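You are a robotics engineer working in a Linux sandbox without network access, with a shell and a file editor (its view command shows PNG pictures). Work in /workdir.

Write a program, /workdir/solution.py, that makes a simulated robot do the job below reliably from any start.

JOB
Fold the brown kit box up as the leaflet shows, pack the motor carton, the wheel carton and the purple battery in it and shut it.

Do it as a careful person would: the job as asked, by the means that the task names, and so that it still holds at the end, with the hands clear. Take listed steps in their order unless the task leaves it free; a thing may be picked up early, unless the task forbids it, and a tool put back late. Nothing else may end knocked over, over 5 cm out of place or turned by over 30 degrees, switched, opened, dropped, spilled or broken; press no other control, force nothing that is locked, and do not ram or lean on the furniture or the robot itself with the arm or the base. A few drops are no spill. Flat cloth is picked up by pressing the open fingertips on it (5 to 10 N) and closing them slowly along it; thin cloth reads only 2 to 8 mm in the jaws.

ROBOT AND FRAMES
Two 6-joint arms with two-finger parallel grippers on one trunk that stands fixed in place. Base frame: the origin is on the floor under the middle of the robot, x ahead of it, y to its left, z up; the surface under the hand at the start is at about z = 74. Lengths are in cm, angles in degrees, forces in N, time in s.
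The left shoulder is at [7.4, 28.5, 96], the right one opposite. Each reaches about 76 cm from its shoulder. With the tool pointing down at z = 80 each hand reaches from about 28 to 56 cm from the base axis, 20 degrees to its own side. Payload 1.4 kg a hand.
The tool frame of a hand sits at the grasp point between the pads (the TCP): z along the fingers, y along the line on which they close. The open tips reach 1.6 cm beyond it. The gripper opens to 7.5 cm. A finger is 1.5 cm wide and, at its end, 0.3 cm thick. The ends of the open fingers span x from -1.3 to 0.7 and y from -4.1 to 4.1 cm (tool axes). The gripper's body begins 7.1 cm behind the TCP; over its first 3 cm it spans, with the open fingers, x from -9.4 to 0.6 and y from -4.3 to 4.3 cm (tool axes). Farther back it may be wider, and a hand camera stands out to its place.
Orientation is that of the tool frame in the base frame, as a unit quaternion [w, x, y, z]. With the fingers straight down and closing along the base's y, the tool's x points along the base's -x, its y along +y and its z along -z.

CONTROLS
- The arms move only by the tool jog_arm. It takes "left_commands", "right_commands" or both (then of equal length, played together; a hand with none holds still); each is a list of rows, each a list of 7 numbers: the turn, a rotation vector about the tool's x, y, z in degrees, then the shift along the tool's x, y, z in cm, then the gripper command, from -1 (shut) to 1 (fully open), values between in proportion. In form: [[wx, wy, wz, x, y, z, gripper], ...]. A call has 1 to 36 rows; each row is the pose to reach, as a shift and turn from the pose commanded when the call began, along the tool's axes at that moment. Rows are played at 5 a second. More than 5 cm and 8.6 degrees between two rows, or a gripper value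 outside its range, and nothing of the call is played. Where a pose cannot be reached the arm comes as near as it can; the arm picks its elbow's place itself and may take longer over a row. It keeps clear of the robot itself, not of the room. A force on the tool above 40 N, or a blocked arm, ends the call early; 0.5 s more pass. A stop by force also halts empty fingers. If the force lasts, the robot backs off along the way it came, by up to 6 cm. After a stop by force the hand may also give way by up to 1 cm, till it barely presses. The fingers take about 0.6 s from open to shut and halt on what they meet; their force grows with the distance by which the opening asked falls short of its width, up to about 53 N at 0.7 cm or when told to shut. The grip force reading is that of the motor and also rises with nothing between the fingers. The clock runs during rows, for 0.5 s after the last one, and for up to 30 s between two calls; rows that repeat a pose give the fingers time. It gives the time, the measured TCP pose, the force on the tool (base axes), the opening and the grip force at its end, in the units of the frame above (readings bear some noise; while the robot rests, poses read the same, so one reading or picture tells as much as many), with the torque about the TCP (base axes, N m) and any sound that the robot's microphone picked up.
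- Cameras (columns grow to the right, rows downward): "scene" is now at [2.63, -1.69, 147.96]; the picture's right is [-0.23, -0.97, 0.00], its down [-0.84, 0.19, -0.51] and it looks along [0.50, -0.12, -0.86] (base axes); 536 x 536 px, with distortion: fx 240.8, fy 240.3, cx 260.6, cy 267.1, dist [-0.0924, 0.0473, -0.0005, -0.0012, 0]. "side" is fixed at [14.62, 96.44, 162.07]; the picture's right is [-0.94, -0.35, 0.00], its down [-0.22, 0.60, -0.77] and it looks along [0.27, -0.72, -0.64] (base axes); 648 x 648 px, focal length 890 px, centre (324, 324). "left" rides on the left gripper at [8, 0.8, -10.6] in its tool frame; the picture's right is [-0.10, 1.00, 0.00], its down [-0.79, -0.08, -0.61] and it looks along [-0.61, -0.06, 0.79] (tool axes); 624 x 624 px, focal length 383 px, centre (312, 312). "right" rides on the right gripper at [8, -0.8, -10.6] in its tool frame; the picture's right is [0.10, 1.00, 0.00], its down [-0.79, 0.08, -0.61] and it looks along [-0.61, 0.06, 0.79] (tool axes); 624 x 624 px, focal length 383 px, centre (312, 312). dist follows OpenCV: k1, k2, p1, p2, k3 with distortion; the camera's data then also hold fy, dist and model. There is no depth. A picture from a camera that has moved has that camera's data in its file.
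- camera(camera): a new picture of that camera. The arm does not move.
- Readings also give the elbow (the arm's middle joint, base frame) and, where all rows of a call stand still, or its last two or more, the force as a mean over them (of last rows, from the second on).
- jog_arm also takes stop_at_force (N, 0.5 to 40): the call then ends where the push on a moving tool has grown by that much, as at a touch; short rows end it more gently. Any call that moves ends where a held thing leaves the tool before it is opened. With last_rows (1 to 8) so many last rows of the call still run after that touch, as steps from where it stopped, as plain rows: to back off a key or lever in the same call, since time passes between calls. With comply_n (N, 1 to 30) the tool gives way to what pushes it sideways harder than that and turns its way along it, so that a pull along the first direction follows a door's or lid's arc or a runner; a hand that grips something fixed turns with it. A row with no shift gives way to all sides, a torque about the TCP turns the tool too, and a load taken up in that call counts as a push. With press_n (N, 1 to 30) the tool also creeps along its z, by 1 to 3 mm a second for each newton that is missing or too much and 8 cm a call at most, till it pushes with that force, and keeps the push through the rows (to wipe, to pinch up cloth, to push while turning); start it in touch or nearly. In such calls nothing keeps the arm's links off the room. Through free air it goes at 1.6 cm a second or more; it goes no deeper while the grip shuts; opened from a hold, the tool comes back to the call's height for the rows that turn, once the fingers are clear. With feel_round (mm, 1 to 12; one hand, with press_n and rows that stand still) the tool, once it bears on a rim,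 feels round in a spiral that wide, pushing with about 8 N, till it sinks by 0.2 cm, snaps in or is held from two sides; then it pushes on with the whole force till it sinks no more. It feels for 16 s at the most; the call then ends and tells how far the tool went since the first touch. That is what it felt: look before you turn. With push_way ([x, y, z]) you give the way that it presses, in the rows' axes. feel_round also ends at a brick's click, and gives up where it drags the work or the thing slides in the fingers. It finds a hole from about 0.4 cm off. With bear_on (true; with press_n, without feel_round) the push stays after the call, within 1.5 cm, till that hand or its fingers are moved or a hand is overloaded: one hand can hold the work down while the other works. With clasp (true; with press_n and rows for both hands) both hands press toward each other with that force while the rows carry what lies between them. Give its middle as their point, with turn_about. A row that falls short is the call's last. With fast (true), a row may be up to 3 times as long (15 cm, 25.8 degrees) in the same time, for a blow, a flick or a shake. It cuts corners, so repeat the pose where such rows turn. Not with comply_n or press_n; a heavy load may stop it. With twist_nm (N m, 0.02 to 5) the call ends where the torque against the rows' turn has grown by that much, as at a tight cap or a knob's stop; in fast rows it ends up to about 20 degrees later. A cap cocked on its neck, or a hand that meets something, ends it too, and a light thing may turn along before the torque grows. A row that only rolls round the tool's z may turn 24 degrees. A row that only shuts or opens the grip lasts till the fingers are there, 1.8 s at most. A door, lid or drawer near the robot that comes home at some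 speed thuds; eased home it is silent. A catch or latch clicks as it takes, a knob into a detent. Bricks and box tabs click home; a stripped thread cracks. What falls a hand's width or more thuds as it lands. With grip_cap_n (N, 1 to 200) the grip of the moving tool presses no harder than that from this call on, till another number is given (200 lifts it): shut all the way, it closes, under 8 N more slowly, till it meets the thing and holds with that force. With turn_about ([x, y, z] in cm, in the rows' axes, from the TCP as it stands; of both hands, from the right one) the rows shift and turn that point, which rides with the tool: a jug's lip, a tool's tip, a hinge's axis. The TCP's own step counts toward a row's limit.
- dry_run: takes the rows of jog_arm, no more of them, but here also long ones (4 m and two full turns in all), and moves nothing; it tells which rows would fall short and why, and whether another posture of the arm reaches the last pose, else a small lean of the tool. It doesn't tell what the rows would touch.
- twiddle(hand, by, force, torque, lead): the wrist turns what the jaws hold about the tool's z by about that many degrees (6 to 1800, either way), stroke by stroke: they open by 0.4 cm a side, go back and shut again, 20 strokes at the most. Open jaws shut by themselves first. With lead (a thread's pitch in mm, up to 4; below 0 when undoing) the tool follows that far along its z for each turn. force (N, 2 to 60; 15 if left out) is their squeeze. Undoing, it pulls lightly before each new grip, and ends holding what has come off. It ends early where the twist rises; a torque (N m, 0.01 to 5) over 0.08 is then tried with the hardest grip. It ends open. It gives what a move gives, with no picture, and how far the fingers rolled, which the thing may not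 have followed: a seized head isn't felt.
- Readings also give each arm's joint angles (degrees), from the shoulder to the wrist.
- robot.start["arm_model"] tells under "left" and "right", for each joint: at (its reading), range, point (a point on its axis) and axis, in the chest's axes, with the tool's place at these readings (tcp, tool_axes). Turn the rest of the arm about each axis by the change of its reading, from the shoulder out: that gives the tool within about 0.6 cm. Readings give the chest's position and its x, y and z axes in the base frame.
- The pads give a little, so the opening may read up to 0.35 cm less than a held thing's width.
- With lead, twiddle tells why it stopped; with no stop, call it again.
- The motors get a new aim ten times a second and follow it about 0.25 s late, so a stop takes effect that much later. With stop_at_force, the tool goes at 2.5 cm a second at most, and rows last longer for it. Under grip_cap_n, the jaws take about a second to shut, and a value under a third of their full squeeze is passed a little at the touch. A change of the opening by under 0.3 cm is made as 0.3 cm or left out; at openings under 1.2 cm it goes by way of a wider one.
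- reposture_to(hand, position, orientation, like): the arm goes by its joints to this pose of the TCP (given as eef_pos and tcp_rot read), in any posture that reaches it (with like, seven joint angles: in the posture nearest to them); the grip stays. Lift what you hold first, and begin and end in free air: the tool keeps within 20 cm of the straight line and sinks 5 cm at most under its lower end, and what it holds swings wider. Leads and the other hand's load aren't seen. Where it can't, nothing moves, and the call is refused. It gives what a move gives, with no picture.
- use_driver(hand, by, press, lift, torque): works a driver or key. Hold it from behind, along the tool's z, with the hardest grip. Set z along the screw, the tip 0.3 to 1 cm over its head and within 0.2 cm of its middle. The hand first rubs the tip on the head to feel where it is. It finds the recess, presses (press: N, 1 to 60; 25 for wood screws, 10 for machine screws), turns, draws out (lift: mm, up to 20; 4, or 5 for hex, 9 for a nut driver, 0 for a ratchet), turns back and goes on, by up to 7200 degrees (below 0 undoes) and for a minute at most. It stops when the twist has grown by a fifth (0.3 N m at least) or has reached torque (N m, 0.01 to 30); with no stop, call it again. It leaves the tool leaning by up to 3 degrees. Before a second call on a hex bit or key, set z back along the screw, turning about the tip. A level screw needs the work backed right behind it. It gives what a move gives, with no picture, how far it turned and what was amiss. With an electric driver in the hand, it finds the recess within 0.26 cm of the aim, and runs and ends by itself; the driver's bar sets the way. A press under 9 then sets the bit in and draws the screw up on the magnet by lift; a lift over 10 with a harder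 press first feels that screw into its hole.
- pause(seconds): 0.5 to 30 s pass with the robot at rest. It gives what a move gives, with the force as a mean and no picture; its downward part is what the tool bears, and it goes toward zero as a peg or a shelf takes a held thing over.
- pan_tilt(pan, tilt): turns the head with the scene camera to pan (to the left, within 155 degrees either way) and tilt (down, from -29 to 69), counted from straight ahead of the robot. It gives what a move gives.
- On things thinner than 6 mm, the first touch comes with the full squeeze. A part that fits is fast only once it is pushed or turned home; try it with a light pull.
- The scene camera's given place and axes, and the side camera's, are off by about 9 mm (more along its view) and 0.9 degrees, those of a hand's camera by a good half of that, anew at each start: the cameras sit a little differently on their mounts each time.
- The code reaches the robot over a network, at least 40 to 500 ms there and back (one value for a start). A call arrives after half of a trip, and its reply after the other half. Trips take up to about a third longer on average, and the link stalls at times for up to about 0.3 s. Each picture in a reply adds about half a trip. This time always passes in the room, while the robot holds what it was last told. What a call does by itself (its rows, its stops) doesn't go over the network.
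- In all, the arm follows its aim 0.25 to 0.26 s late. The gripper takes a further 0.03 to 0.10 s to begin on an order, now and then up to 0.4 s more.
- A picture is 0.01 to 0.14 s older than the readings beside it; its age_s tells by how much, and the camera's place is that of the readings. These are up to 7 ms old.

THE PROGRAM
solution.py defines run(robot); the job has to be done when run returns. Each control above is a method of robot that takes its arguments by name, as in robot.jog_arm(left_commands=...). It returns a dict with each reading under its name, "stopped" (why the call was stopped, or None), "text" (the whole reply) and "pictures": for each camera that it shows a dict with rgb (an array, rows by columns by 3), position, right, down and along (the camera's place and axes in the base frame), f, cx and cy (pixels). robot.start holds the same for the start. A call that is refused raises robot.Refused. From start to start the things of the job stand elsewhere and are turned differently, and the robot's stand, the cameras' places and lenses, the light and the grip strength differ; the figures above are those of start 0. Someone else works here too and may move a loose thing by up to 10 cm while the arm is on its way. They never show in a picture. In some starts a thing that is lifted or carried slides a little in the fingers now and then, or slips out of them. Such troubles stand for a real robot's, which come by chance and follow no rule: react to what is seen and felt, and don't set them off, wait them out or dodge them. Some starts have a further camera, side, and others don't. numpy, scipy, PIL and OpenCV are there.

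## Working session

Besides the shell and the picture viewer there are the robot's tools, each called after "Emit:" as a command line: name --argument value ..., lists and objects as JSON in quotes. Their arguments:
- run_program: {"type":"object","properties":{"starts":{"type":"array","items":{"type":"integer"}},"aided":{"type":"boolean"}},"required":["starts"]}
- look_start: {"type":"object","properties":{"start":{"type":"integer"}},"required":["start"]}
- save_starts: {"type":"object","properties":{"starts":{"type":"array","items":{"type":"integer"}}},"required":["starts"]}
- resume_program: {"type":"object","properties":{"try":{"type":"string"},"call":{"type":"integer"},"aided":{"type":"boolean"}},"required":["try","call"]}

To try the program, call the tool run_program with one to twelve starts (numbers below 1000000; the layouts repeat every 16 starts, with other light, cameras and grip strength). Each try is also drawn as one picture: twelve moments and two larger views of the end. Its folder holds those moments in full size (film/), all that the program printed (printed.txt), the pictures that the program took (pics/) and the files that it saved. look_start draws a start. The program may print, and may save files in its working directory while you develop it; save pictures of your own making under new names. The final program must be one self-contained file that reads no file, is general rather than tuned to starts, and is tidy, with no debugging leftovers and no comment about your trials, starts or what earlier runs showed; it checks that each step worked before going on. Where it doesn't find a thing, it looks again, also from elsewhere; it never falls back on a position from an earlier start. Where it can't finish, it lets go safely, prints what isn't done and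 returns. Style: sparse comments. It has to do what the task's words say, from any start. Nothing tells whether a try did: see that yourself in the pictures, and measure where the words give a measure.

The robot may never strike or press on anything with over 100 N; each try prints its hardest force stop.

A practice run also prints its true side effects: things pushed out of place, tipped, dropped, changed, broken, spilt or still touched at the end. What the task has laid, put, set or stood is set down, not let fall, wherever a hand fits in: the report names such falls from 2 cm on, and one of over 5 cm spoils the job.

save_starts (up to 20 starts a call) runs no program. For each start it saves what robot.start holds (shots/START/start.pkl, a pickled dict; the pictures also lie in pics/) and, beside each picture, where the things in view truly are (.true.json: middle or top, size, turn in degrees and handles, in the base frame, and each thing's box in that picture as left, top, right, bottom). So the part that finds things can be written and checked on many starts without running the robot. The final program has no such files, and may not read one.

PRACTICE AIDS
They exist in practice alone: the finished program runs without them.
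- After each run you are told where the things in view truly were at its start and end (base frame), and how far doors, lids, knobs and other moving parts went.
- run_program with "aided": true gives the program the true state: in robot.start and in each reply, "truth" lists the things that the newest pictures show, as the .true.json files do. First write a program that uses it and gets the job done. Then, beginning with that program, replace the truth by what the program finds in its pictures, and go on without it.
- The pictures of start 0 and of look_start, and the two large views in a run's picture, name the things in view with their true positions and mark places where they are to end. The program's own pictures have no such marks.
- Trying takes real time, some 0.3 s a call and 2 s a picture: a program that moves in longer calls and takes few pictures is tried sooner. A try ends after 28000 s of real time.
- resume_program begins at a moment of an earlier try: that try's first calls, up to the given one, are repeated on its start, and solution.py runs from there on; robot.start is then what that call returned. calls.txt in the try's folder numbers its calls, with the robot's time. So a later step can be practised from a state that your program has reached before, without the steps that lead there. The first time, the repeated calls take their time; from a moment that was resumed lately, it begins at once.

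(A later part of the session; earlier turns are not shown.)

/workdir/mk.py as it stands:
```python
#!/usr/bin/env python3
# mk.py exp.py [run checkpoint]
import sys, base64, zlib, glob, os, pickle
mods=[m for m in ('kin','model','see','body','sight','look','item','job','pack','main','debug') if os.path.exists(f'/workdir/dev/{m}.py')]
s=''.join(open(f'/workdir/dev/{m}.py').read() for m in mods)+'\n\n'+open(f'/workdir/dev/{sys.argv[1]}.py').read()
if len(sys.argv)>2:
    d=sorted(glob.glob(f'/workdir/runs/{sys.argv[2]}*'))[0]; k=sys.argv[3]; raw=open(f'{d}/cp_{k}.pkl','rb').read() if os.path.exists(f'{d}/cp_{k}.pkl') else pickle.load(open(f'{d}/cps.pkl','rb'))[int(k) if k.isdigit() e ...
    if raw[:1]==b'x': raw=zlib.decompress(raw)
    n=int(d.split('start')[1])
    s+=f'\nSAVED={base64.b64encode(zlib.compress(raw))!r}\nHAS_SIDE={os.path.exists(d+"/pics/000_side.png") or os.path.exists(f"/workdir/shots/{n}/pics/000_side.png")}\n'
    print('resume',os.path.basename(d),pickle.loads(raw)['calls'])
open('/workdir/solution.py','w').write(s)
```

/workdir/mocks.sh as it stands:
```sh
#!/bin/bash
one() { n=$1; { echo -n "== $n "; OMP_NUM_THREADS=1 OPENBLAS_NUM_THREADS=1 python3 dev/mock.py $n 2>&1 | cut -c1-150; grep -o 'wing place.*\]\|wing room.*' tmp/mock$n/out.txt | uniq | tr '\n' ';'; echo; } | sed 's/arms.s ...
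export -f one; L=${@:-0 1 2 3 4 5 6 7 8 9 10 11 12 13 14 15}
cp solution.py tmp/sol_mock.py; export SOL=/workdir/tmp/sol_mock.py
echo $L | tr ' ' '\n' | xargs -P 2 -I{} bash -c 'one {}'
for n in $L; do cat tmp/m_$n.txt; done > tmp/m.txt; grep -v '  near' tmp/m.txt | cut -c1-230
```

```bash
cd /workdir && ./fin.py && diff tmp/final_163.py final.py | head -300
```

```text
undefined {'self'} unused {'run'} lines 2114 longest 120
unused methods []
538a539,543
>     def row(self, q, gap):
>         """The row of a call that leads from the last command to these joint angles."""
>         (p0, R0), (p, R) = fk(self.name, self.sent), fk(self.name, q)
>         return [*rotvec(R0.T @ R).tolist(), *(R0.T @ (p - p0)).tolist(), float(np.clip(gap / 3.75 - 1, -1, 1))]
> 
590a596,604
>     def allows(self, hand, aim):
>         """Whether the robot's own check lets the arm come down to the aim from above."""
>         arm = self.arm[hand]
>         above, goal = arm.joints(aim.shifted(8 * Z)), arm.joints(aim)
>         if above is None or goal is None:
>             return False
>         rows = [arm.row(q, aim.gap) for q in (*np.linspace(arm.sent, above, 7), goal)]
>         return f'row {len(rows)}:' not in self.call('dry_run', **{hand + '_commands': rows})['text']
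> 
641,647c655,656
<             commands = {}
<             for k, h in enumerate(hands):
<                 p0, R0 = fk(h, self.arm[h].sent)
<                 rows = [(*fk(h, row[k][0]), row[k][2].gap) for row in part]
<                 commands[h + '_commands'] = [[*rotvec(R0.T @ R).tolist(), *(R0.T @ (p - p0)).tolist(),
<                                               float(np.clip(gap / 3.75 - 1, -1, 1))]
<                                              for p, R, gap in rows]
---
>             commands = {h + '_commands': [self.arm[h].row(row[k][0], row[k][2].gap) for row in part]
>                         for k, h in enumerate(hands)}
864,865c873,874
<     """The x of the table's near edge and of the leaflet's foot, the y of its right end, and the places that other
<     things cover."""
---
>     """The x of the table's brink, of the near edge of what the hands can use and of the leaflet's foot, the y of the
>     table's right end, and the places that other things cover."""
879c888,889
<         self.edge = max(P[0, 0, 0] + column / 2, STAND[0] + 6)
---
>         self.brink = P[0, 0, 0] + column / 2
>         self.edge = max(self.brink, STAND[0] + 6)
922c932
<     for _ in range(14):
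---
>     for _ in range(16):
1281,1283c1291,1292
< def drag(body, box, goal, widest=9):
<     """Slides the blank under a fingertip of each hand, a limited way towards the goal."""
<     table = body.table
---
> def stretch(table, box, goal):
>     """The blank's next stages on its way to the goal. A large turn is made where there is most room for it."""
1287,1291c1296,1300
<     way[2] = np.clip(way[2], -36, 36)
<     span = np.abs(np.array([(12, 20), (8, 26.5)]) @ [abs(cos(here[2] + way[2])), abs(sin(here[2] + way[2]))]).max()
<     if span > 21:
<         way[0] = np.clip(table.things[abs(table.things[:, 1] - here[1]) < 14, 0].min(initial=80) - 30,
<                          table.edge + 8, 42) - here[0]
---
>     large = abs(way[2]) > 45
>     if large:
>         posts, home = np.vstack([table.things, MAST]), middle(goal)[:2]
>         room = lambda p: np.linalg.norm(posts - p, axis=1).min(initial=29) - 0.1 * np.linalg.norm(p - home)
>         way[:2] = max((V(x, y) for x in np.arange(table.brink + 6, 45) for y in range(14, 26)), key=room) - here[:2]
1293,1294c1302,1314
<     stages = [Box(*(m[:2] - rot(Z, m[2])[:2, 1] * 7.4), m[2])
<               for m in (here + way * t for t in np.linspace(0, SLIP, 5))]
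---
>     gap = lambda b: min(table.gap(b.place, (-13, -14), (13, 28)), table.gap(b.place, (-8.6, -19), (8.6, 33.5)))
>     for most in 36, 22, 10:
>         way[2] = np.clip(way[2], -most, most)
>         stages = [Box(*(m[:2] - rot(Z, m[2])[:2, 1] * 7.4), m[2])
>                   for m in (here + way * t for t in np.linspace(0, SLIP, 5))]
>         if not large or np.linalg.norm(way[:2]) < 2 or min(map(gap, stages)) > min(gap(box) - 0.5, 0):
>             break
>     return stages
> 
> 
> def drag(body, box, goal, widest=9):
>     """Slides the blank under a fingertip of each hand, a limited way towards the goal."""
>     table, stages = body.table, stretch(body.table, box, goal)
1296c1316
<     spots += [(u, v) for u in (-widest, widest) for v in (-4, 4) if abs(box.place[2]) > 45]
---
>     spots += [(u, v) for u in (-widest, widest) for v in (-4, 4, 19) if abs(box.place[2]) > 45]
1870,1871c1890,1891
< def item_grip(point, heading, tilt, gap, side=0.0):
<     """The jaws about a thing on the surface at that point, with the fingers pointing along the heading and down."""
---
> def item_grip(item, foot, heading, tilt, gap, side=0.0):
>     """The jaws about a thing that lies at that place, with the fingers pointing along the heading and down."""
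1874c1894
<     return Aim(point + 1.15 * Z, R, gap, at=V(-0.2, 0, 1.0))
---
>     return Aim(foot + np.interp(item.size[2], (1.7, 3), (1.15, 1.7)) * Z, R, gap, at=V(-0.2, 0, 1.0))
1883c1903
< def choose_grip(arm, item, obstacles, margin):
---
> def choose_grip(body, item, obstacles, margin):
1885,1886c1905,1906
<     options = []
<     for quarter, tilt, side, spare in itertools.product(range(4), (15, 22, 29, 36), (0, 9, -9, 18, -18), (2.4, 1.2)):
---
>     arm, options, leans = body.arm['right'], [], (0, 4.5, -4.5, 9, -9, 18, -18, 27, -27)
>     for quarter, tilt, side, spare in itertools.product(range(4), (1, 8, 15, 22, 29, 36), leans, (2.4, 1.3)):
1888c1908
<         grip = item_grip(item.foot, item.yaw + 90 * quarter, tilt, min(width + spare, OPEN), side)
---
>         grip = item_grip(item, item.foot, item.yaw + 90 * quarter, tilt, min(width + spare, OPEN), side)
1890,1891c1910,1912
<         cost = abs(side) * width ** 2 / 90 + abs(tilt - 22) / 14 + 0.2 * width + 2 * (width > 5.5) - spare
<         cost += np.interp(lack, (-2, 0, 8, 200), (0, 0.5, 6, 40))
---
>         cost = abs(side) * width ** 2 / 90 + 2.5 * (abs(side) > 20) + (tilt - 22) ** 2 / 120
>         cost += 0.2 * width + 2 * (width > 5.5) - spare
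>         cost += np.interp(lack, (-2, 0, 8, 16, 200), (0, 0.5, 6, 20, 60))
1894c1915,1916
<     return min(options)[2:]
---
>     best = [option[2:] for option in sorted(options)[:16]]
>     return next((option for option in best if body.allows('right', option[0].shifted(-0.5, 0, -0.3))), best[0])
1922c1944
<         grip, width = choose_grip(arm, item, obstacles, 8 + 2 * box.tries['pack ' + item.name])
---
>         grip, width = choose_grip(body, item, obstacles, 8 + 2 * box.tries['pack ' + item.name])
1936,1938c1958,1960
<     way = max((rot(Z, item.yaw + 90 * k) @ X for k in range(4)),
<               key=lambda w: np.linalg.norm(obstacles - item.foot - 5 * w, axis=1).min())
<     top = grip.but(gap=0).shifted((item.size[2] - 1.8) * Z)
---
>     room = lambda p: min(np.linalg.norm(obstacles - p, axis=1).min(), p[0] - body.table.edge, p[1] - body.table.end)
>     way = max((rot(Z, item.yaw + 90 * k) @ X for k in range(4)), key=lambda w: room(item.foot + 5 * w))
>     top = grip.but(p=item.foot + (item.size[2] - 0.5) * Z, gap=0)
1954c1976
<     item.laid, held = False, grip.but(gap=0)
---
>     item.laid = False
1956c1978,1981
<     body.go(right=[grip.shifted(4 * Z), grip], step=1.2, hold=1, spare=0.4)
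---
>     body.go(right=grip.shifted(4 * Z), step=1.2, hold=1)
>     grip = grip.shifted(np.clip(arm.aim.p - arm.place(), -0.4, 0.4) * (1, 1, 0))
>     held = grip.but(gap=0)
>     body.go(right=[grip.shifted(3 * Z), grip], step=0.7, hold=1, spare=0.4)
1959c1984
<     down = item_grip(spot, box.place[2] + 90, 24, 0)
---
>     down = item_grip(item, spot, box.place[2] + 90, 24, 0)
```

```bash
cd /workdir && ./mk.py e54 && ./mocks.sh 2>&1 | tail -40
```

```text
== 0 mock ok 872
wing place left [40.  6. 18. 10. 96.  0.];wing room [15, 15] 30 10;wing place right [ 40.   6.  18.   0. 112. 112.];wing room [5, 15] 0 10;
== 1 mock ok 911
wing place left [41.  6. 18. 10. 97.  0.];wing room [16, 15] 30 10;wing place right [ 41.   6.  18.   0. 112. 112.];wing room [5, 14] 0 10;
== 2 mock ok 888
wing place left [41. 10.  9. 10. 93.  0.];wing room [10, 6] 45 10;wing place right [ 38.   6.  18.   0. 109.  87.];wing room [5, 17] 0 10;
== 3 mock ok 825
wing place left [41.  6. 18. 10. 96.  0.];wing room [16, 15] 30 10;wing place right [ 41.   6.  18.   0. 112. 112.];wing room [5, 14] 0 10;
== 4 mock ok 866
wing place left [41.  6. 18. 10. 96.  0.];wing room [16, 15] 30 10;wing place right [ 41.   6.  18.   0. 112. 112.];wing room [5, 14] 0 10;
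== 5 mock ok 893
wing place left [45.  6.  9. 10. 97.  0.];wing room [9, 7] 30 10;wing place right [ 45.   6.  18.   0. 111. 100.];wing room [5, 8] 0 10;
== 6 mock ok 911
wing place left [44.  6. 18. 10. 97.  0.];wing room [8, 7] 30 10;wing place right [ 44.   6.  18.   0. 112. 112.];wing room [5, 10] 0 10;
== 7 mock ok 851
wing place left [41.  6. 18. 10. 95.  0.];wing room [16, 15] 30 10;wing place right [ 41.   6.  18.   0. 112. 112.];wing room [5, 14] 0 10;
== 8 mock ok 894
wing place left [36.  6.  9. 10. 93.  0.];wing room [9, 9] 45 10;wing place right [ 36.   6.  18.   0. 111.  93.];wing room [6, 18] 0 10;
== 9 mock ok 883
wing place left [36.  6.  9. 10. 93.  0.];wing room [12, 9] 45 10;wing place right [ 36.   6.  18.   0. 111.  93.];wing room [6, 17] 0 10;
== 10 mock ok 846
wing place left [41.  6. 18. 10. 95.  0.];wing room [16, 15] 30 10;wing place right [ 41.   6.  18.   0. 112. 112.];wing room [5, 14] 0 10;
== 11 mock ok 850
wing place left [41.  6. 18. 10. 95.  0.];wing room [16, 15] 30 10;wing place right [ 41.   6.  18.   0. 112. 112.];wing room [5, 14] 0 10;
== 12 mock ok 846
wing place left [41.  6. 18. 10. 95.  0.];wing room [16, 15] 30 10;wing place right [ 41.   6.  18.   0. 112. 112.];wing room [5, 14] 0 10;
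== 13 mock ok 878
wing place left [38.  6.  9. 10. 92.  0.];wing room [13, 10] 45 10;wing place right [ 38.   6.  18.   0. 111.  90.];wing room [5, 17] 0 10;
== 14 mock ok 912
wing place left [44.  6. 18. 10. 97.  0.];wing room [16, 15] 30 10;wing place right [ 44.   6.  18.   0. 112. 112.];wing room [5, 11] 0 10;
== 15 mock ok 913
wing place left [41.  6. 18. 10. 96.  0.];wing room [16, 15] 30 10;wing place right [ 41.   6.  18.   0. 112. 112.];wing room [5, 14] 0 10;
```

```bash
cd /workdir && cat dev/main.py dev/end.py dev/pack.py
```

```text
def shut(box):
    return slope(box) > 172 and box.angles['back wall'] > 80


def tray_place(body, box):
    """Where the blank should lie for the next fold, with room for the hands; None if it lies well."""
    near, far = box.angles['left side'], box.angles['right side']
    room = (-14, -20 if min(near, far) < 72 else -22.5), (np.interp(far, (35, 50, 75), (17, 15.5, 13.2)), 34)
    return body.table.spot(box, 38.5, 12, 8 if far < 72 and near < 12 else 13.5, *room)


def tray_step(body, box):
    """The next step while the front wall is not rolled over."""
    A, goal = box.angles, tray_place(body, box)
    if goal is not None:
        return tow if A['right side'] > 72 else drag, goal
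    for side, start in (('right', start_far_side), ('left', start_near_side)):
        if A[side + ' side'] < 12:
            return start,
        if A[side + ' side'] < 86 - 3 * box.tries['bend side ' + side] and A[side + ' front ear'] < 45:
            return raise_side if A[side + ' side'] < 36 else bend_side, side
    for side in HANDS:
        if A[side + ' front ear'] < 83 - 3 * box.tries['fold front ear ' + side]:
            return fold_front_ear, side
    return (start_front,) if A['front wall'] < 10 else (roll_front,)


def lid_step(box):
    """The next step till the lid is ready to be shut."""
    A = box.angles
    if min(A['left back ear'], A['right back ear']) < (84 if box.tries['fold back ears'] < 3 and A['back wall'] < 15
                                                       else 78):
        return fold_back_ears,
    for side in HANDS:
        if A[side + ' lid wing'] < 42:
            return (raise_back,) if slope(box) < 25 or A['lid flap'] > 30 else (fold_wing, side)
    for side in HANDS:
        if A[side + ' lid wing'] < 89.5:
            return press_wing, side
    if slope(box) < 25:
        return raise_back,
    if A['lid flap'] < 58:
        return fold_flap,


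def packing_step(body, box, items):
    goal = body.table.spot(box, 38, 7, 11, (-12, -14), (12, 30))
    if goal is not None:
        return move_box, goal
    for item in items:
        if not item.packed(box):
            return pack, item, items
    return shut_lid,


def next_step(body, box, items):
    if box.angles['inner wall'] < 85:
        return tray_step(body, box)
    if body.clicks < 2 and box.tries['lock front'] < 3:
        return lock_front,
    if not shut(box):
        return lid_step(box) or packing_step(body, box, items)


def proceed(body, box, items):
    """Takes the step that the state of the box calls for, looks at the result, and so on till the box is shut."""
    while step := next_step(body, box, items):
        action, *arguments = step
        name = ' '.join([action.__name__.replace('_', ' ')] + [str(a) for a in arguments if isinstance(a, (str, Item))])
        box.tries[name] += 1
        box.shoves = box.shoves + 1 if action in (drag, tow, move_box) else 0
        if box.tries[name] > (20 if box.shoves else 8 if action is start_far_side else 5):
            raise Trouble(f'could not {name}')
        if begin_step(body, box, name, arguments, items): return  #DEV
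        before, trouble = dict(box.angles), False
        try:
            action(body, box, *arguments)
        except Trouble as why:
            print(f'{name}: {why}')
            body.recover()
            box.move(*box.place)
            trouble = True
        views = look(body, box, before, trouble)
        if box.angles['lid flap'] > 45 and not shut(box):
            for item in items:
                if not item.sight(views, body.table) and box.tries['pack ' + item.name] < 3:
                    item.foot = None


def undone(body, box, items):
    """The parts of the job that were not seen to be done."""
    if box is None:
        return ['folding', 'packing', 'shutting']
    parts = {'folding the walls': box.angles['inner wall'] > 85,
             'locking the tabs': body.clicks >= 2,
             'folding the lid': shut(box) or lid_step(box) is None,
             **{f'packing the {item}': item.packed(box) for item in items},
             'shutting the lid': shut(box)}
    return [part for part, done in parts.items() if not done]


def run(robot):
    body, box, items = Body(robot), None, [Item(name) for name in ITEMS]
    try:
        box = survey(body)
        proceed(body, box, items)
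    except Exception as why:
        print(f'giving up: {why}')
        with contextlib.suppress(Trouble):
            body.recover()
    left = undone(body, box, items)
    print('not done: ' + ', '.join(left) if left else 'the box is folded, packed and shut')


SPOTS = {'motor carton': (3.8, 0.8), 'wheel carton': (-3.4, 3.2), 'purple battery': (-3.4, -2.8)}


def item_grip(item, foot, heading, tilt, gap, side=0.0):
    """The jaws about a thing that lies at that place, with the fingers pointing along the heading and down."""
    ahead = rot(Z, heading) @ X
    R = rot(ahead, side) @ tool(ahead * sin(tilt) - Z * cos(tilt), -ahead)
    return Aim(foot + np.interp(item.size[2], (1.7, 3), (1.15, 1.7)) * Z, R, gap, at=V(-0.2, 0, 1.0))


def crowding(grip, obstacles):
    """How many of the points lie where the fingers go."""
    x, y, z = ((obstacles - grip.tcp) @ grip.R).T
    return ((z < 1.9) & (x < 1.1) & (x > 0.93 * z - 3.2) & (abs(abs(y) - grip.gap / 2 - 0.25) < 0.7)).sum()


def choose_grip(body, item, obstacles, margin):
    """The grip on the thing that is in reach, least crowded and least askew, and the width that it shuts on."""
    arm, options, leans = body.arm['right'], [], (0, 4.5, -4.5, 9, -9, 18, -18, 27, -27)
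    for quarter, tilt, side, spare in itertools.product(range(4), (1, 8, 15, 22, 29, 36), leans, (2.4, 1.3)):
        width = item.size[1 - quarter % 2]
        grip = item_grip(item, item.foot, item.yaw + 90 * quarter, tilt, min(width + spare, OPEN), side)
        lack = margin - min(arm.margin(grip), arm.margin(grip.shifted(8 * Z)))
        cost = abs(side) * width ** 2 / 90 + 2.5 * (abs(side) > 20) + (tilt - 22) ** 2 / 120
        cost += 0.2 * width + 2 * (width > 5.5) - spare
        cost += np.interp(lack, (-2, 0, 8, 16, 200), (0, 0.5, 6, 20, 60))
        cost += 2 * min(crowding(grip, obstacles), 3) + 0.5 * (np.linalg.norm(rotvec(arm.aim.R.T @ grip.R)) > 25)
        options.append((cost, len(options), grip, width))
    best = [option[2:] for option in sorted(options)[:16]]
    return next((option for option in best if body.allows('right', option[0].shifted(-0.5, 0, -0.3))), best[0])


def choose_spot(box, item, width, others):
    """The free place in the box that is nearest to the one meant for the thing."""
    half, taken = V(width, item.size[:2].sum() - width) / 2, box.local(others)[:, :2]
    shifts = np.array(list(itertools.product(np.arange(-10, 10.1, 0.5), repeat=2)))
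    spots = [p for p in SPOTS[item.name] + shifts if (abs(p - (0, 0.4)) + half < (7.3, 6.1)).all()]
    cost = lambda p: (abs(taken - p) < half + (1.5, 0.7)).all(1).sum() + 0.1 * np.linalg.norm(p - SPOTS[item.name])
    return box.at(*min(spots, key=cost), CARD)


def find(body, box, item):
    """Looks over the table from several places till the thing shows."""
    for x, y, heading in (33, -27, 0), (30, -30, -35), (41, -22, 10), (30, -8, 20), (*box.at(0, -12, 0)[:2], 80):
        ahead = rot(Z, heading) @ X
        body.swing(right=Aim((x, y, TABLE + 22), tool(0.25 * ahead - Z, -ahead), OPEN))
        if item.sight([body.view('right'), body.view('scene')], body.table):
            return
    raise Trouble(f'the {item} was not found')


def approach(body, box, item, obstacles):
    """Brings the right hand over the thing till it is seen to lie where the fingers will go down."""
    arm, fill = body.arm['right'], 0
    for _ in range(6):
        if item.foot is None:
            find(body, box, item)
        grip, width = choose_grip(body, item, obstacles, 8 + 2 * box.tries['pack ' + item.name])
        above = grip.shifted(-3 * grip.R[:, 2] + 5 * Z)
        if fill > 0.3 and np.linalg.norm(arm.aim.tcp
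                                         - above.tcp) < 2.5 and np.linalg.norm(rotvec(arm.aim.R.T @ above.R)) < 25:
            return grip, width
        body.swing(right=above.but(gap=OPEN))
        fill = item.sight([body.view('right')], body.table)
        if not fill:
            item.foot = None
    raise Trouble(f'the {item} could not be made out')


def lay_down(body, item, grip, obstacles):
    """Lays a thing that stands on end on its side, with a push at its top to where there is most room."""
    room = lambda p: min(np.linalg.norm(obstacles - p, axis=1).min(), p[0] - body.table.edge, p[1] - body.table.end)
    way = max((rot(Z, item.yaw + 90 * k) @ X for k in range(4)), key=lambda w: room(item.foot + 5 * w))
    top = grip.but(p=item.foot + (item.size[2] - 0.5) * Z, gap=0)
    item.foot = None
    body.go(right=[top.shifted(4 * Z - 4.5 * way), top.shifted(-4.5 * way),
                   top.shifted(2 * way), top.shifted(2 * way + 5 * Z)], step=1.0)


def pack(body, box, item, items):
    arm, walls = body.arm['right'], box.outline()
    others = np.vstack([np.zeros((0, 3))]
                       + [other.top() for other in items if other is not item and other.foot is not None])
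    obstacles = np.vstack([walls[walls[:, 2] > TABLE + 1.2], others])
    grip, width = approach(body, box, item, obstacles)
    if item.packed(box):
        return
    if item.size[2] > HEADROOM:
        return lay_down(body, item, grip, obstacles)
    item.laid = False
    holds = lambda: abs(arm.gap - width + 0.1) < 0.7
    body.go(right=grip.shifted(4 * Z), step=1.2, hold=1)
    grip = grip.shifted(np.clip(arm.aim.p - arm.place(), -0.4, 0.4) * (1, 1, 0))
    held = grip.but(gap=0)
    body.go(right=[grip.shifted(3 * Z), grip], step=0.7, hold=1, spare=0.4)
    body.go(right=held, hold=6, grip_cap_n=30)
    state(body, box, f'gripped {width}', 'right')  #DEV
    spot = choose_spot(box, item, width, others)
    down = item_grip(item, spot, box.place[2] + 90, 24, 0)
    legs = ((held.shifted(7 * Z), {}), (down.shifted(7.5 * Z), {'by_joints': True}),
            ([down.shifted(Z), down.but(F=-3 * Z)], {'step': 0.8}))
    try:
        for aims, options in legs:
            if holds():
                body.go(right=aims, hold=2, **options)
    except Trouble:
        if holds():
            body.go(right=[arm.aim.but(gap=0).shifted(2 * Z), held.shifted(7 * Z), held], hold=2)
        raise
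    state(body, box, 'set', 'right')  #DEV
    if not holds():
        raise Trouble(f'the {item} is not in the fingers')
    free = down.but(gap=min(width + 1.4, OPEN))
    body.go(right=[down, free, free, free.shifted(4 * Z), free.shifted(8 * Z)], rows=2, grip_cap_n=200)
    item.foot, item.yaw, item.laid = spot, box.place[2] + 90 * (width == item.size[1]), True
```

Emit:
run_program --starts '[1012,1013,1014,1015,1016,1017,1018,1019,1020,1021,1022,1023]'

```text
start 1012: the program ran to its end; ended at 1170 s after 490 calls; force stops 0; side effects: none; picture: runs/170_start1012/film.png
truly, at the start (base frame, cm): brown kit box middle [34.0, 10.4, 74.1], turned -9.0 degrees; motor carton middle [45.7, -20.4, 75.9], turned -107.0 degrees; brown kit box inside top [34.0, 10.6, 74.3], turned -9.0 degrees; wheel carton middle [38.6, -17.9, 75.6], turned -107.0 degrees; purple battery middle [31.5, -15.4, 75.2], turned -112.0 degrees; brown kit box left side middle [22.5, 12.1, 74.1], turned to 0.0 degrees (shut 90.0, open 0.0); brown kit box front wall middle [32.3, -0.6, 74.1], turned to -0.0 degrees (shut 90.0, open 0.0); brown kit box back wall middle [35.6, 21.3, 74.1], turned to -0.0 degrees (shut 90.0, open 0.0); brown kit box wall top middle [31.9, -3.3, 74.1], turned to -0.0 degrees (shut 90.0, open 0.0); brown kit box right side middle [45.4, 8.6, 74.1], turned to 0.0 degrees (shut 90.0, open 0.0); blue parts tray middle [38.6, -17.9, 74.6], turned -109.0 degrees; brown kit box left front ear middle [20.9, 1.0, 74.1], turned to -0.0 degrees (shut 90.0, open 0.0); brown kit box inner wall middle [31.5, -5.9, 74.1], turned to 0.0 degrees (shut 90.0, open 0.0); brown kit box left back ear middle [24.2, 23.0, 74.1], turned to 0.0 degrees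 (shut 90.0, open 0.0); brown kit box right front ear middle [43.7, -2.5, 74.1], turned to -0.0 degrees (shut 90.0, open 0.0); brown kit box right back ear middle [47.0, 19.5, 74.1], turned to 0.0 degrees (shut 90.0, open 0.0)
truly, at the end (base frame, cm): brown kit box middle [40.1, 9.6, 74.1], turned -2.0 degrees; motor carton middle [43.8, 10.9, 75.8], turned -93.0 degrees; brown kit box inside top [40.1, 9.8, 74.3], turned -2.0 degrees; wheel carton middle [36.4, 12.8, 75.5], turned -92.0 degrees; purple battery middle [36.5, 6.8, 75.1], turned -93.0 degrees; brown kit box wall top middle [39.8, 1.3, 79.0], turned to 80.8 degrees (shut 90.0, open 0.0); brown kit box left front ear middle [33.5, 1.6, 76.6], turned to 89.6 degrees (shut 90.0, open 0.0); brown kit box lid flap middle [39.8, 2.1, 77.2], turned to 87.6 degrees (shut 90.0, open 0.0); brown kit box front wall middle [39.8, 1.0, 76.6], turned to 89.5 degrees (shut 90.0, open 0.0); brown kit box inner wall middle [39.8, 1.7, 76.7], turned to 98.3 degrees (shut 90.0, open 0.0); brown kit box left back ear middle [33.9, 18.2, 76.6], turned to 89.4 degrees (shut 90.0, open 0.0); brown kit box back wall middle [40.4, 18.4, 76.6], turned to 87.3 degrees (shut 90.0, open 0.0); brown kit box lid middle [40.1, 10.4, 79.0], turned to 92.0 degrees (shut 90.0, open 0.0); brown kit box right front ear middle [46.0, 1.1, 76.6], turned to 89.6 degrees (shut 90.0, open 0.0); brown kit box left lid wing middle [31.5, 10.4, 77.2], turned to 94.2 degrees (shut 90.0, open 0.0); brown kit box left side middle [30.9, 10.0, 76.6], turned to 89.6 degrees (shut 90.0, open 0.0)
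truly, parts that move: brown kit box left side turns from 90 (shut) to 0 (open) degrees: 0 at the start, 0 to 148.2 on the way, 89.6 at the end; brown kit box front wall turns from 90 (shut) to 0 (open) degrees: -0 at the start, -0.1 to 90.6 on the way, 89.5 at the end; brown kit box back wall turns from 90 (shut) to 0 (open) degrees: -0 at the start, -0.1 to 90.5 on the way, 87.3 at the end; brown kit box wall top turns from 90 (shut) to 0 (open) degrees: -0 at the start, -0 to 97.8 on the way, 80.8 at the end; brown kit box right side turns from 90 (shut) to 0 (open) degrees: 0 at the start, 0 to 150.4 on the way, 89.7 at the end; brown kit box left front ear turns from 90 (shut) to 0 (open) degrees: -0 at the start, -27.9 to 170.2 on the way, 89.6 at the end; brown kit box inner wall turns from 90 (shut) to 0 (open) degrees: 0 at the start, 0 to 110.1 on the way, 98.3 at the end; brown kit box left back ear turns from 90 (shut) to 0 (open) degrees: 0 at the start, -28.4 to 168.3 on the way, 89.4 at the end

start 1013: the program ran to its end; ended at 1196 s after 504 calls; force stops 0; side effects: none; picture: runs/170_start1013/film.png
truly, at the start (base frame, cm): brown kit box middle [51.5, 9.0, 74.1], turned 26.0 degrees; motor carton middle [52.6, -17.8, 75.9], turned 80.0 degrees; brown kit box inside top [51.4, 9.2, 74.3], turned 26.0 degrees; wheel carton middle [59.9, -19.4, 75.6], turned 80.0 degrees; purple battery middle [67.3, -21.0, 75.2], turned 75.0 degrees; brown kit box left front ear middle [45.9, -6.1, 74.1], turned to -0.0 degrees (shut 90.0, open 0.0); brown kit box left back ear middle [36.3, 13.9, 74.1], turned to 0.0 degrees (shut 90.0, open 0.0); brown kit box left side middle [41.0, 4.0, 74.1], turned to 0.0 degrees (shut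 90.0, open 0.0); brown kit box left lid wing middle [32.4, 24.2, 74.1], turned to 0.0 degrees (shut 90.0, open 0.0); blue parts tray middle [59.9, -19.4, 74.6], turned 78.0 degrees; brown kit box back wall middle [46.7, 19.0, 74.1], turned to -0.0 degrees (shut 90.0, open 0.0); brown kit box inner wall middle [58.6, -5.9, 74.1], turned to 0.0 degrees (shut 90.0, open 0.0); brown kit box wall top middle [57.5, -3.5, 74.1], turned to -0.0 degrees (shut 90.0, open 0.0); brown kit box front wall middle [56.3, -1.0, 74.1], turned to -0.0 degrees (shut 90.0, open 0.0); brown kit box lid middle [42.1, 28.5, 74.1], turned to 0.0 degrees (shut 90.0, open 0.0); brown kit box lid flap middle [37.7, 37.6, 74.1], turned to 0.0 degrees (shut 90.0, open 0.0)
truly, at the end (base frame, cm): brown kit box middle [43.1, 9.0, 74.1], turned 3.0 degrees; motor carton middle [46.3, 9.7, 75.8], turned 93.0 degrees; brown kit box inside top [43.1, 9.2, 74.3], turned 3.0 degrees; wheel carton middle [39.4, 11.8, 75.5], turned -176.0 degrees; purple battery middle [39.4, 6.0, 75.1], turned 94.0 degrees; brown kit box wall top middle [43.6, 0.7, 79.0], turned to 81.3 degrees (shut 90.0, open 0.0); brown kit box left front ear middle [37.4, 0.3, 76.6], turned to 89.6 degrees (shut 90.0, open 0.0); brown kit box lid flap middle [43.6, 1.5, 77.0], turned to 87.1 degrees (shut 90.0, open 0.0); brown kit box front wall middle [43.6, 0.3, 76.6], turned to 89.5 degrees (shut 90.0, open 0.0); brown kit box inner wall middle [43.6, 1.0, 76.7], turned to 97.8 degrees (shut 90.0, open 0.0); brown kit box left back ear middle [36.2, 16.9, 76.6], turned to 89.8 degrees (shut 90.0, open 0.0); brown kit box back wall middle [42.6, 17.8, 76.6], turned to 87.4 degrees (shut 90.0, open 0.0); brown kit box left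 lid wing middle [34.5, 8.9, 77.1], turned to 94.2 degrees (shut 90.0, open 0.0); brown kit box lid middle [43.1, 9.7, 79.0], turned to 92.5 degrees (shut 90.0, open 0.0); brown kit box left side middle [34.0, 8.4, 76.6], turned to 89.7 degrees (shut 90.0, open 0.0); brown kit box right front ear middle [49.8, 1.0, 76.6], turned to 89.6 degrees (shut 90.0, open 0.0)
truly, parts that move: brown kit box left front ear turns from 90 (shut) to 0 (open) degrees: -0 at the start, -28.7 to 162.8 on the way, 89.6 at the end; brown kit box left back ear turns from 90 (shut) to 0 (open) degrees: 0 at the start, -29.3 to 170.6 on the way, 89.8 at the end; brown kit box left side turns from 90 (shut) to 0 (open) degrees: 0 at the start, 0 to 148.4 on the way, 89.7 at the end; brown kit box left lid wing turns from 90 (shut) to 0 (open) degrees: 0 at the start, 0 to 170.6 on the way, 94.2 at the end; brown kit box back wall turns from 90 (shut) to 0 (open) degrees: -0 at the start, -0.1 to 90.6 on the way, 87.4 at the end; brown kit box inner wall turns from 90 (shut) to 0 (open) degrees: 0 at the start, 0 to 109.1 on the way, 97.8 at the end; brown kit box wall top turns from 90 (shut) to 0 (open) degrees: -0 at the start, -0 to 97.6 on the way, 81.3 at the end; brown kit box front wall turns from 90 (shut) to 0 (open) degrees: -0 at the start, -0.1 to 90.6 on the way, 89.5 at the end

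start 1014: the program ran to its end; ended at 1285 s after 534 calls; force stops 0; side effects: none; picture: runs/170_start1014/film.png
truly, at the start (base frame, cm): brown kit box middle [48.2, 13.8, 74.1], turned 9.0 degrees; motor carton middle [59.6, -24.6, 75.9], turned -139.0 degrees; brown kit box inside top [48.1, 13.9, 74.3], turned 9.0 degrees; wheel carton middle [55.0, -18.7, 75.6], turned -139.0 degrees; purple battery middle [50.3, -12.9, 75.2], turned -144.0 degrees; brown kit box left side middle [36.7, 12.0, 74.1], turned to 0.0 degrees (shut 90.0, open 0.0); brown kit box left front ear middle [38.4, 0.9, 74.1], turned to -0.0 degrees (shut 90.0, open 0.0); brown kit box left back ear middle [35.1, 22.9, 74.1], turned to 0.0 degrees (shut 90.0, open 0.0); blue parts tray middle [55.0, -18.7, 74.6], turned -141.0 degrees; brown kit box inner wall middle [50.6, -2.6, 74.1], turned to 0.0 degrees (shut 90.0, open 0.0); brown kit box front wall middle [49.8, 2.8, 74.1], turned to -0.0 degrees (shut 90.0, open 0.0); brown kit box wall top middle [50.2, 0.1, 74.1], turned to -0.0 degrees (shut 90.0, open 0.0); brown kit box back wall middle [46.5, 24.7, 74.1], turned to -0.0 degrees (shut 90.0, open 0.0); brown kit box left lid wing middle [34.4, 33.9, 74.1], turned to 0.0 degrees (shut 90.0, open 0.0); brown kit box lid middle [44.9, 35.1, 74.1], turned to 0.0 degrees (shut 90.0, open 0.0); brown kit box right side middle [59.6, 15.5, 74.1], turned to 0.0 degrees (shut 90.0, open 0.0)
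truly, at the end (base frame, cm): brown kit box middle [42.5, 7.9, 74.1], turned 0.0 degrees; motor carton middle [45.8, 8.4, 75.8], turned -91.0 degrees; brown kit box inside top [42.5, 8.0, 74.3], turned 0.0 degrees; wheel carton middle [38.8, 10.6, 75.5], turned -92.0 degrees; purple battery middle [37.2, 4.7, 75.1], turned -90.0 degrees; brown kit box wall top middle [42.5, -0.5, 79.0], turned to 82.1 degrees (shut 90.0, open 0.0); brown kit box left front ear middle [36.2, -0.4, 76.6], turned to 89.6 degrees (shut 90.0, open 0.0); brown kit box front wall middle [42.5, -0.8, 76.6], turned to 89.5 degrees (shut 90.0, open 0.0); brown kit box inner wall middle [42.5, -0.1, 76.7], turned to 96.9 degrees (shut 90.0, open 0.0); brown kit box lid flap middle [42.5, 0.4, 76.5], turned to 85.6 degrees (shut 90.0, open 0.0); brown kit box left back ear middle [36.1, 16.3, 76.6], turned to 89.6 degrees (shut 90.0, open 0.0); brown kit box back wall middle [42.6, 16.6, 76.6], turned to 87.5 degrees (shut 90.0, open 0.0); brown kit box lid middle [42.5, 8.6, 78.7], turned to 94.2 degrees (shut 90.0, open 0.0); brown kit box right front ear middle [48.7, -0.5, 76.6], turned to 89.6 degrees (shut 90.0, open 0.0); brown kit box left side middle [33.4, 7.9, 76.6], turned to 89.6 degrees (shut 90.0, open 0.0); brown kit box left lid wing middle [34.0, 8.4, 76.8], turned to 94.8 degrees (shut 90.0, open 0.0)
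truly, parts that move: brown kit box left side turns from 90 (shut) to 0 (open) degrees: 0 at the start, 0 to 148.6 on the way, 89.6 at the end; brown kit box left front ear turns from 90 (shut) to 0 (open) degrees: -0 at the start, -30 to 167.2 on the way, 89.6 at the end; brown kit box left back ear turns from 90 (shut) to 0 (open) degrees: 0 at the start, -30.6 to 170.4 on the way, 89.6 at the end; brown kit box inner wall turns from 90 (shut) to 0 (open) degrees: 0 at the start, 0 to 109.6 on the way, 96.9 at the end; brown kit box front wall turns from 90 (shut) to 0 (open) degrees: -0 at the start, -0.1 to 90.6 on the way, 89.5 at the end; brown kit box wall top turns from 90 (shut) to 0 (open) degrees: -0 at the start, -0 to 97.8 on the way, 82.1 at the end; brown kit box back wall turns from 90 (shut) to 0 (open) degrees: -0 at the start, -0.1 to 90.5 on the way, 87.5 at the end; brown kit box left lid wing turns from 90 (shut) to 0 (open) degrees: 0 at the start, 0 to 171.7 on the way, 94.8 at the end

start 1015: the program ran to its end; ended at 1128 s after 460 calls; force stops 0; side effects: none; picture: runs/170_start1015/film.png
truly, at the start (base frame, cm): brown kit box middle [40.4, 7.0, 74.1], turned -10.0 degrees; motor carton middle [48.2, -26.7, 75.9], turned -36.0 degrees; brown kit box inside top [40.4, 7.2, 74.3], turned -10.0 degrees; wheel carton middle [43.6, -32.7, 75.6], turned -36.0 degrees; purple battery middle [39.0, -38.6, 75.2], turned -41.0 degrees; brown kit box left side middle [29.0, 9.0, 74.1], turned to 0.0 degrees (shut 90.0, open 0.0); brown kit box left front ear middle [27.0, -2.1, 74.1], turned to -0.0 degrees (shut 90.0, open 0.0); brown kit box front wall middle [38.4, -3.9, 74.1], turned to -0.0 degrees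 (shut 90.0, open 0.0); brown kit box left back ear middle [30.9, 19.9, 74.1], turned to 0.0 degrees (shut 90.0, open 0.0); brown kit box wall top middle [38.0, -6.6, 74.1], turned to -0.0 degrees (shut 90.0, open 0.0); blue parts tray middle [43.6, -32.7, 74.6], turned -38.0 degrees; brown kit box inner wall middle [37.5, -9.2, 74.1], turned to 0.0 degrees (shut 90.0, open 0.0); brown kit box back wall middle [42.3, 17.9, 74.1], turned to -0.0 degrees (shut 90.0, open 0.0); brown kit box right side middle [51.8, 5.0, 74.1], turned to 0.0 degrees (shut 90.0, open 0.0); brown kit box right front ear middle [49.8, -6.0, 74.1], turned to -0.0 degrees (shut 90.0, open 0.0); brown kit box left lid wing middle [33.7, 30.5, 74.1], turned to 0.0 degrees (shut 90.0, open 0.0)
truly, at the end (base frame, cm): brown kit box middle [39.7, 9.1, 74.1], turned -1.0 degrees; motor carton middle [43.4, 9.3, 75.8], turned 89.0 degrees; brown kit box inside top [39.7, 9.3, 74.3], turned -1.0 degrees; wheel carton middle [36.2, 12.4, 75.5], turned 0.0 degrees; purple battery middle [35.9, 6.1, 75.1], turned 90.0 degrees; brown kit box wall top middle [39.6, 0.8, 79.0], turned to 81.9 degrees (shut 90.0, open 0.0); brown kit box left front ear middle [33.3, 0.9, 76.6], turned to 89.6 degrees (shut 90.0, open 0.0); brown kit box lid flap middle [39.6, 1.6, 77.3], turned to 87.9 degrees (shut 90.0, open 0.0); brown kit box front wall middle [39.6, 0.5, 76.6], turned to 89.5 degrees (shut 90.0, open 0.0); brown kit box inner wall middle [39.6, 1.2, 76.7], turned to 97.2 degrees (shut 90.0, open 0.0); brown kit box left back ear middle [33.4, 17.6, 76.6], turned to 89.5 degrees (shut 90.0, open 0.0); brown kit box back wall middle [39.9, 17.9, 76.6], turned to 87.3 degrees (shut 90.0, open 0.0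); brown kit box lid middle [39.7, 9.9, 79.1], turned to 91.5 degrees (shut 90.0, open 0.0); brown kit box left lid wing middle [31.2, 9.7, 77.3], turned to 94.8 degrees (shut 90.0, open 0.0); brown kit box right front ear middle [45.8, 0.7, 76.6], turned to 89.6 degrees (shut 90.0, open 0.0); brown kit box left side middle [30.6, 9.3, 76.6], turned to 89.8 degrees (shut 90.0, open 0.0)
truly, parts that move: brown kit box left side turns from 90 (shut) to 0 (open) degrees: 0 at the start, 0 to 148.7 on the way, 89.8 at the end; brown kit box left front ear turns from 90 (shut) to 0 (open) degrees: -0 at the start, -30.2 to 166.8 on the way, 89.6 at the end; brown kit box front wall turns from 90 (shut) to 0 (open) degrees: -0 at the start, -0.5 to 90.6 on the way, 89.5 at the end; brown kit box left back ear turns from 90 (shut) to 0 (open) degrees: 0 at the start, -30.8 to 168.7 on the way, 89.5 at the end; brown kit box wall top turns from 90 (shut) to 0 (open) degrees: -0 at the start, -0 to 97.5 on the way, 81.9 at the end; brown kit box inner wall turns from 90 (shut) to 0 (open) degrees: 0 at the start, 0 to 108.3 on the way, 97.2 at the end; brown kit box back wall turns from 90 (shut) to 0 (open) degrees: -0 at the start, -0.1 to 90.5 on the way, 87.3 at the end; brown kit box right side turns from 90 (shut) to 0 (open) degrees: 0 at the start, 0 to 149.2 on the way, 89.6 at the end

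start 1016: the program ran to its end; ended at 1255 s after 490 calls; force stops 0; side effects: none; picture: runs/170_start1016/film.png
truly, at the start (base frame, cm): brown kit box middle [34.3, 9.9, 74.1], turned 4.0 degrees; motor carton middle [51.2, -14.2, 75.9], turned -49.0 degrees; brown kit box inside top [34.3, 10.0, 74.3], turned 4.0 degrees; wheel carton middle [45.4, -18.9, 75.6], turned -49.0 degrees; purple battery middle [39.5, -23.6, 75.2], turned -54.0 degrees; blue parts tray middle [45.4, -18.9, 74.6], turned -51.0 degrees; brown kit box inner wall middle [35.3, -6.6, 74.1], turned to 0.0 degrees (shut 90.0, open 0.0); brown kit box left side middle [22.7, 9.1, 74.1], turned to 0.0 degrees (shut 90.0, open 0.0); brown kit box wall top middle [35.2, -3.9, 74.1], turned to -0.0 degrees (shut 90.0, open 0.0); brown kit box left front ear middle [23.5, -2.1, 74.1], turned to -0.0 degrees (shut 90.0, open 0.0); brown kit box front wall middle [35.0, -1.2, 74.1], turned to -0.0 degrees (shut 90.0, open 0.0); brown kit box left back ear middle [22.0, 20.1, 74.1], turned to 0.0 degrees (shut 90.0, open 0.0); brown kit box back wall middle [33.6, 20.9, 74.1], turned to -0.0 degrees (shut 90.0, open 0.0); brown kit box right front ear middle [46.5, -0.6, 74.1], turned to -0.0 degrees (shut 90.0, open 0.0); brown kit box right side middle [45.8, 10.6, 74.1], turned to 0.0 degrees (shut 90.0, open 0.0); brown kit box right back ear middle [45.1, 21.6, 74.1], turned to 0.0 degrees (shut 90.0, open 0.0)
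truly, at the end (base frame, cm): brown kit box middle [37.9, 10.3, 74.1], turned 2.0 degrees; motor carton middle [41.6, 10.6, 75.8], turned 92.0 degrees; brown kit box inside top [37.8, 10.5, 74.3], turned 2.0 degrees; wheel carton middle [34.4, 12.5, 75.5], turned 2.0 degrees; purple battery middle [33.0, 6.4, 75.1], turned 92.0 degrees; brown kit box wall top middle [38.1, 2.0, 79.0], turned to 81.3 degrees (shut 90.0, open 0.0); brown kit box left front ear middle [31.8, 1.8, 76.6], turned to 89.6 degrees (shut 90.0, open 0.0); brown kit box front wall middle [38.1, 1.6, 76.6], turned to 89.5 degrees (shut 90.0, open 0.0); brown kit box lid flap middle [38.1, 2.8, 77.0], turned to 87.1 degrees (shut 90.0, open 0.0); brown kit box inner wall middle [38.1, 2.4, 76.7], turned to 97.8 degrees (shut 90.0, open 0.0); brown kit box left back ear middle [31.2, 18.5, 76.6], turned to 90.2 degrees (shut 90.0, open 0.0); brown kit box back wall middle [37.6, 19.1, 76.6], turned to 87.5 degrees (shut 90.0, open 0.0); brown kit box left lid wing middle [29.3, 10.5, 77.1], turned to 95.2 degrees (shut 90.0, open 0.0); brown kit box lid middle [37.8, 11.0, 78.9], turned to 92.6 degrees (shut 90.0, open 0.0); brown kit box left side middle [28.7, 10.1, 76.6], turned to 89.6 degrees (shut 90.0, open 0.0); brown kit box right front ear middle [44.3, 2.2, 76.6], turned to 89.6 degrees (shut 90.0, open 0.0)
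truly, parts that move: brown kit box inner wall turns from 90 (shut) to 0 (open) degrees: 0 at the start, 0 to 108.2 on the way, 97.8 at the end; brown kit box left side turns from 90 (shut) to 0 (open) degrees: 0 at the start, 0 to 148.4 on the way, 89.6 at the end; brown kit box wall top turns from 90 (shut) to 0 (open) degrees: -0 at the start, -0 to 98.3 on the way, 81.3 at the end; brown kit box left front ear turns from 90 (shut) to 0 (open) degrees: -0 at the start, -28.7 to 170.2 on the way, 89.6 at the end; brown kit box front wall turns from 90 (shut) to 0 (open) degrees: -0 at the start, -0.1 to 90.6 on the way, 89.5 at the end; brown kit box left back ear turns from 90 (shut) to 0 (open) degrees: 0 at the start, -29.3 to 170 on the way, 90.2 at the end; brown kit box back wall turns from 90 (shut) to 0 (open) degrees: -0 at the start, -1.9 to 90.6 on the way, 87.5 at the end; brown kit box right front ear turns from 90 (shut) to 0 (open) degrees: -0 at the start, -31.6 to 172 on the way, 89.6 at the end

start 1017: the program ran to its end; ended at 1199 s after 498 calls; force stops 0; side effects: none; picture: runs/170_start1017/film.png
truly, at the start (base frame, cm): brown kit box middle [32.0, 17.7, 74.1], turned 15.0 degrees; motor carton middle [36.7, -10.0, 75.9], turned 21.0 degrees; brown kit box inside top [31.9, 17.9, 74.3], turned 15.0 degrees; wheel carton middle [39.2, -17.1, 75.6], turned 21.0 degrees; purple battery middle [41.8, -24.1, 75.2], turned 16.0 degrees; brown kit box front wall middle [34.8, 7.0, 74.1], turned to -0.0 degrees (shut 90.0, open 0.0); brown kit box wall top middle [35.5, 4.4, 74.1], turned to -0.0 degrees (shut 90.0, open 0.0); brown kit box inner wall middle [36.2, 1.8, 74.1], turned to 0.0 degrees (shut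 90.0, open 0.0); brown kit box left front ear middle [23.7, 3.9, 74.1], turned to -0.0 degrees (shut 90.0, open 0.0); blue parts tray middle [39.2, -17.1, 74.6], turned 19.0 degrees; brown kit box left side middle [20.8, 14.7, 74.1], turned to 0.0 degrees (shut 90.0, open 0.0); brown kit box right front ear middle [46.0, 9.8, 74.1], turned to -0.0 degrees (shut 90.0, open 0.0); brown kit box right side middle [43.1, 20.7, 74.1], turned to 0.0 degrees (shut 90.0, open 0.0); brown kit box back wall middle [29.1, 28.4, 74.1], turned to -0.0 degrees (shut 90.0, open 0.0); brown kit box left back ear middle [18.0, 25.4, 74.1], turned to 0.0 degrees (shut 90.0, open 0.0); brown kit box right back ear middle [40.3, 31.3, 74.1], turned to 0.0 degrees (shut 90.0, open 0.0)
truly, at the end (base frame, cm): brown kit box middle [38.2, 9.9, 74.1], turned 1.0 degrees; motor carton middle [41.6, 10.4, 75.8], turned 1.0 degrees; brown kit box inside top [38.2, 10.0, 74.3], turned 1.0 degrees; wheel carton middle [34.1, 12.8, 75.5], turned 1.0 degrees; purple battery middle [34.2, 6.8, 75.1], turned 91.0 degrees; brown kit box wall top middle [38.4, 1.5, 79.0], turned to 81.5 degrees (shut 90.0, open 0.0); brown kit box left front ear middle [32.2, 1.4, 76.6], turned to 89.6 degrees (shut 90.0, open 0.0); brown kit box lid flap middle [38.4, 2.3, 77.0], turned to 87.1 degrees (shut 90.0, open 0.0); brown kit box front wall middle [38.4, 1.2, 76.6], turned to 89.5 degrees (shut 90.0, open 0.0); brown kit box inner wall middle [38.4, 1.9, 76.7], turned to 97.6 degrees (shut 90.0, open 0.0); brown kit box left back ear middle [31.5, 18.0, 76.6], turned to 90.3 degrees (shut 90.0, open 0.0); brown kit box back wall middle [38.0, 18.6, 76.6], turned to 87.4 degrees (shut 90.0, open 0.0);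 brown kit box left lid wing middle [29.6, 10.0, 77.1], turned to 94.7 degrees (shut 90.0, open 0.0); brown kit box lid middle [38.2, 10.6, 79.0], turned to 92.5 degrees (shut 90.0, open 0.0); brown kit box left side middle [29.0, 9.6, 76.6], turned to 89.6 degrees (shut 90.0, open 0.0); brown kit box right front ear middle [44.6, 1.7, 76.6], turned to 89.6 degrees (shut 90.0, open 0.0)
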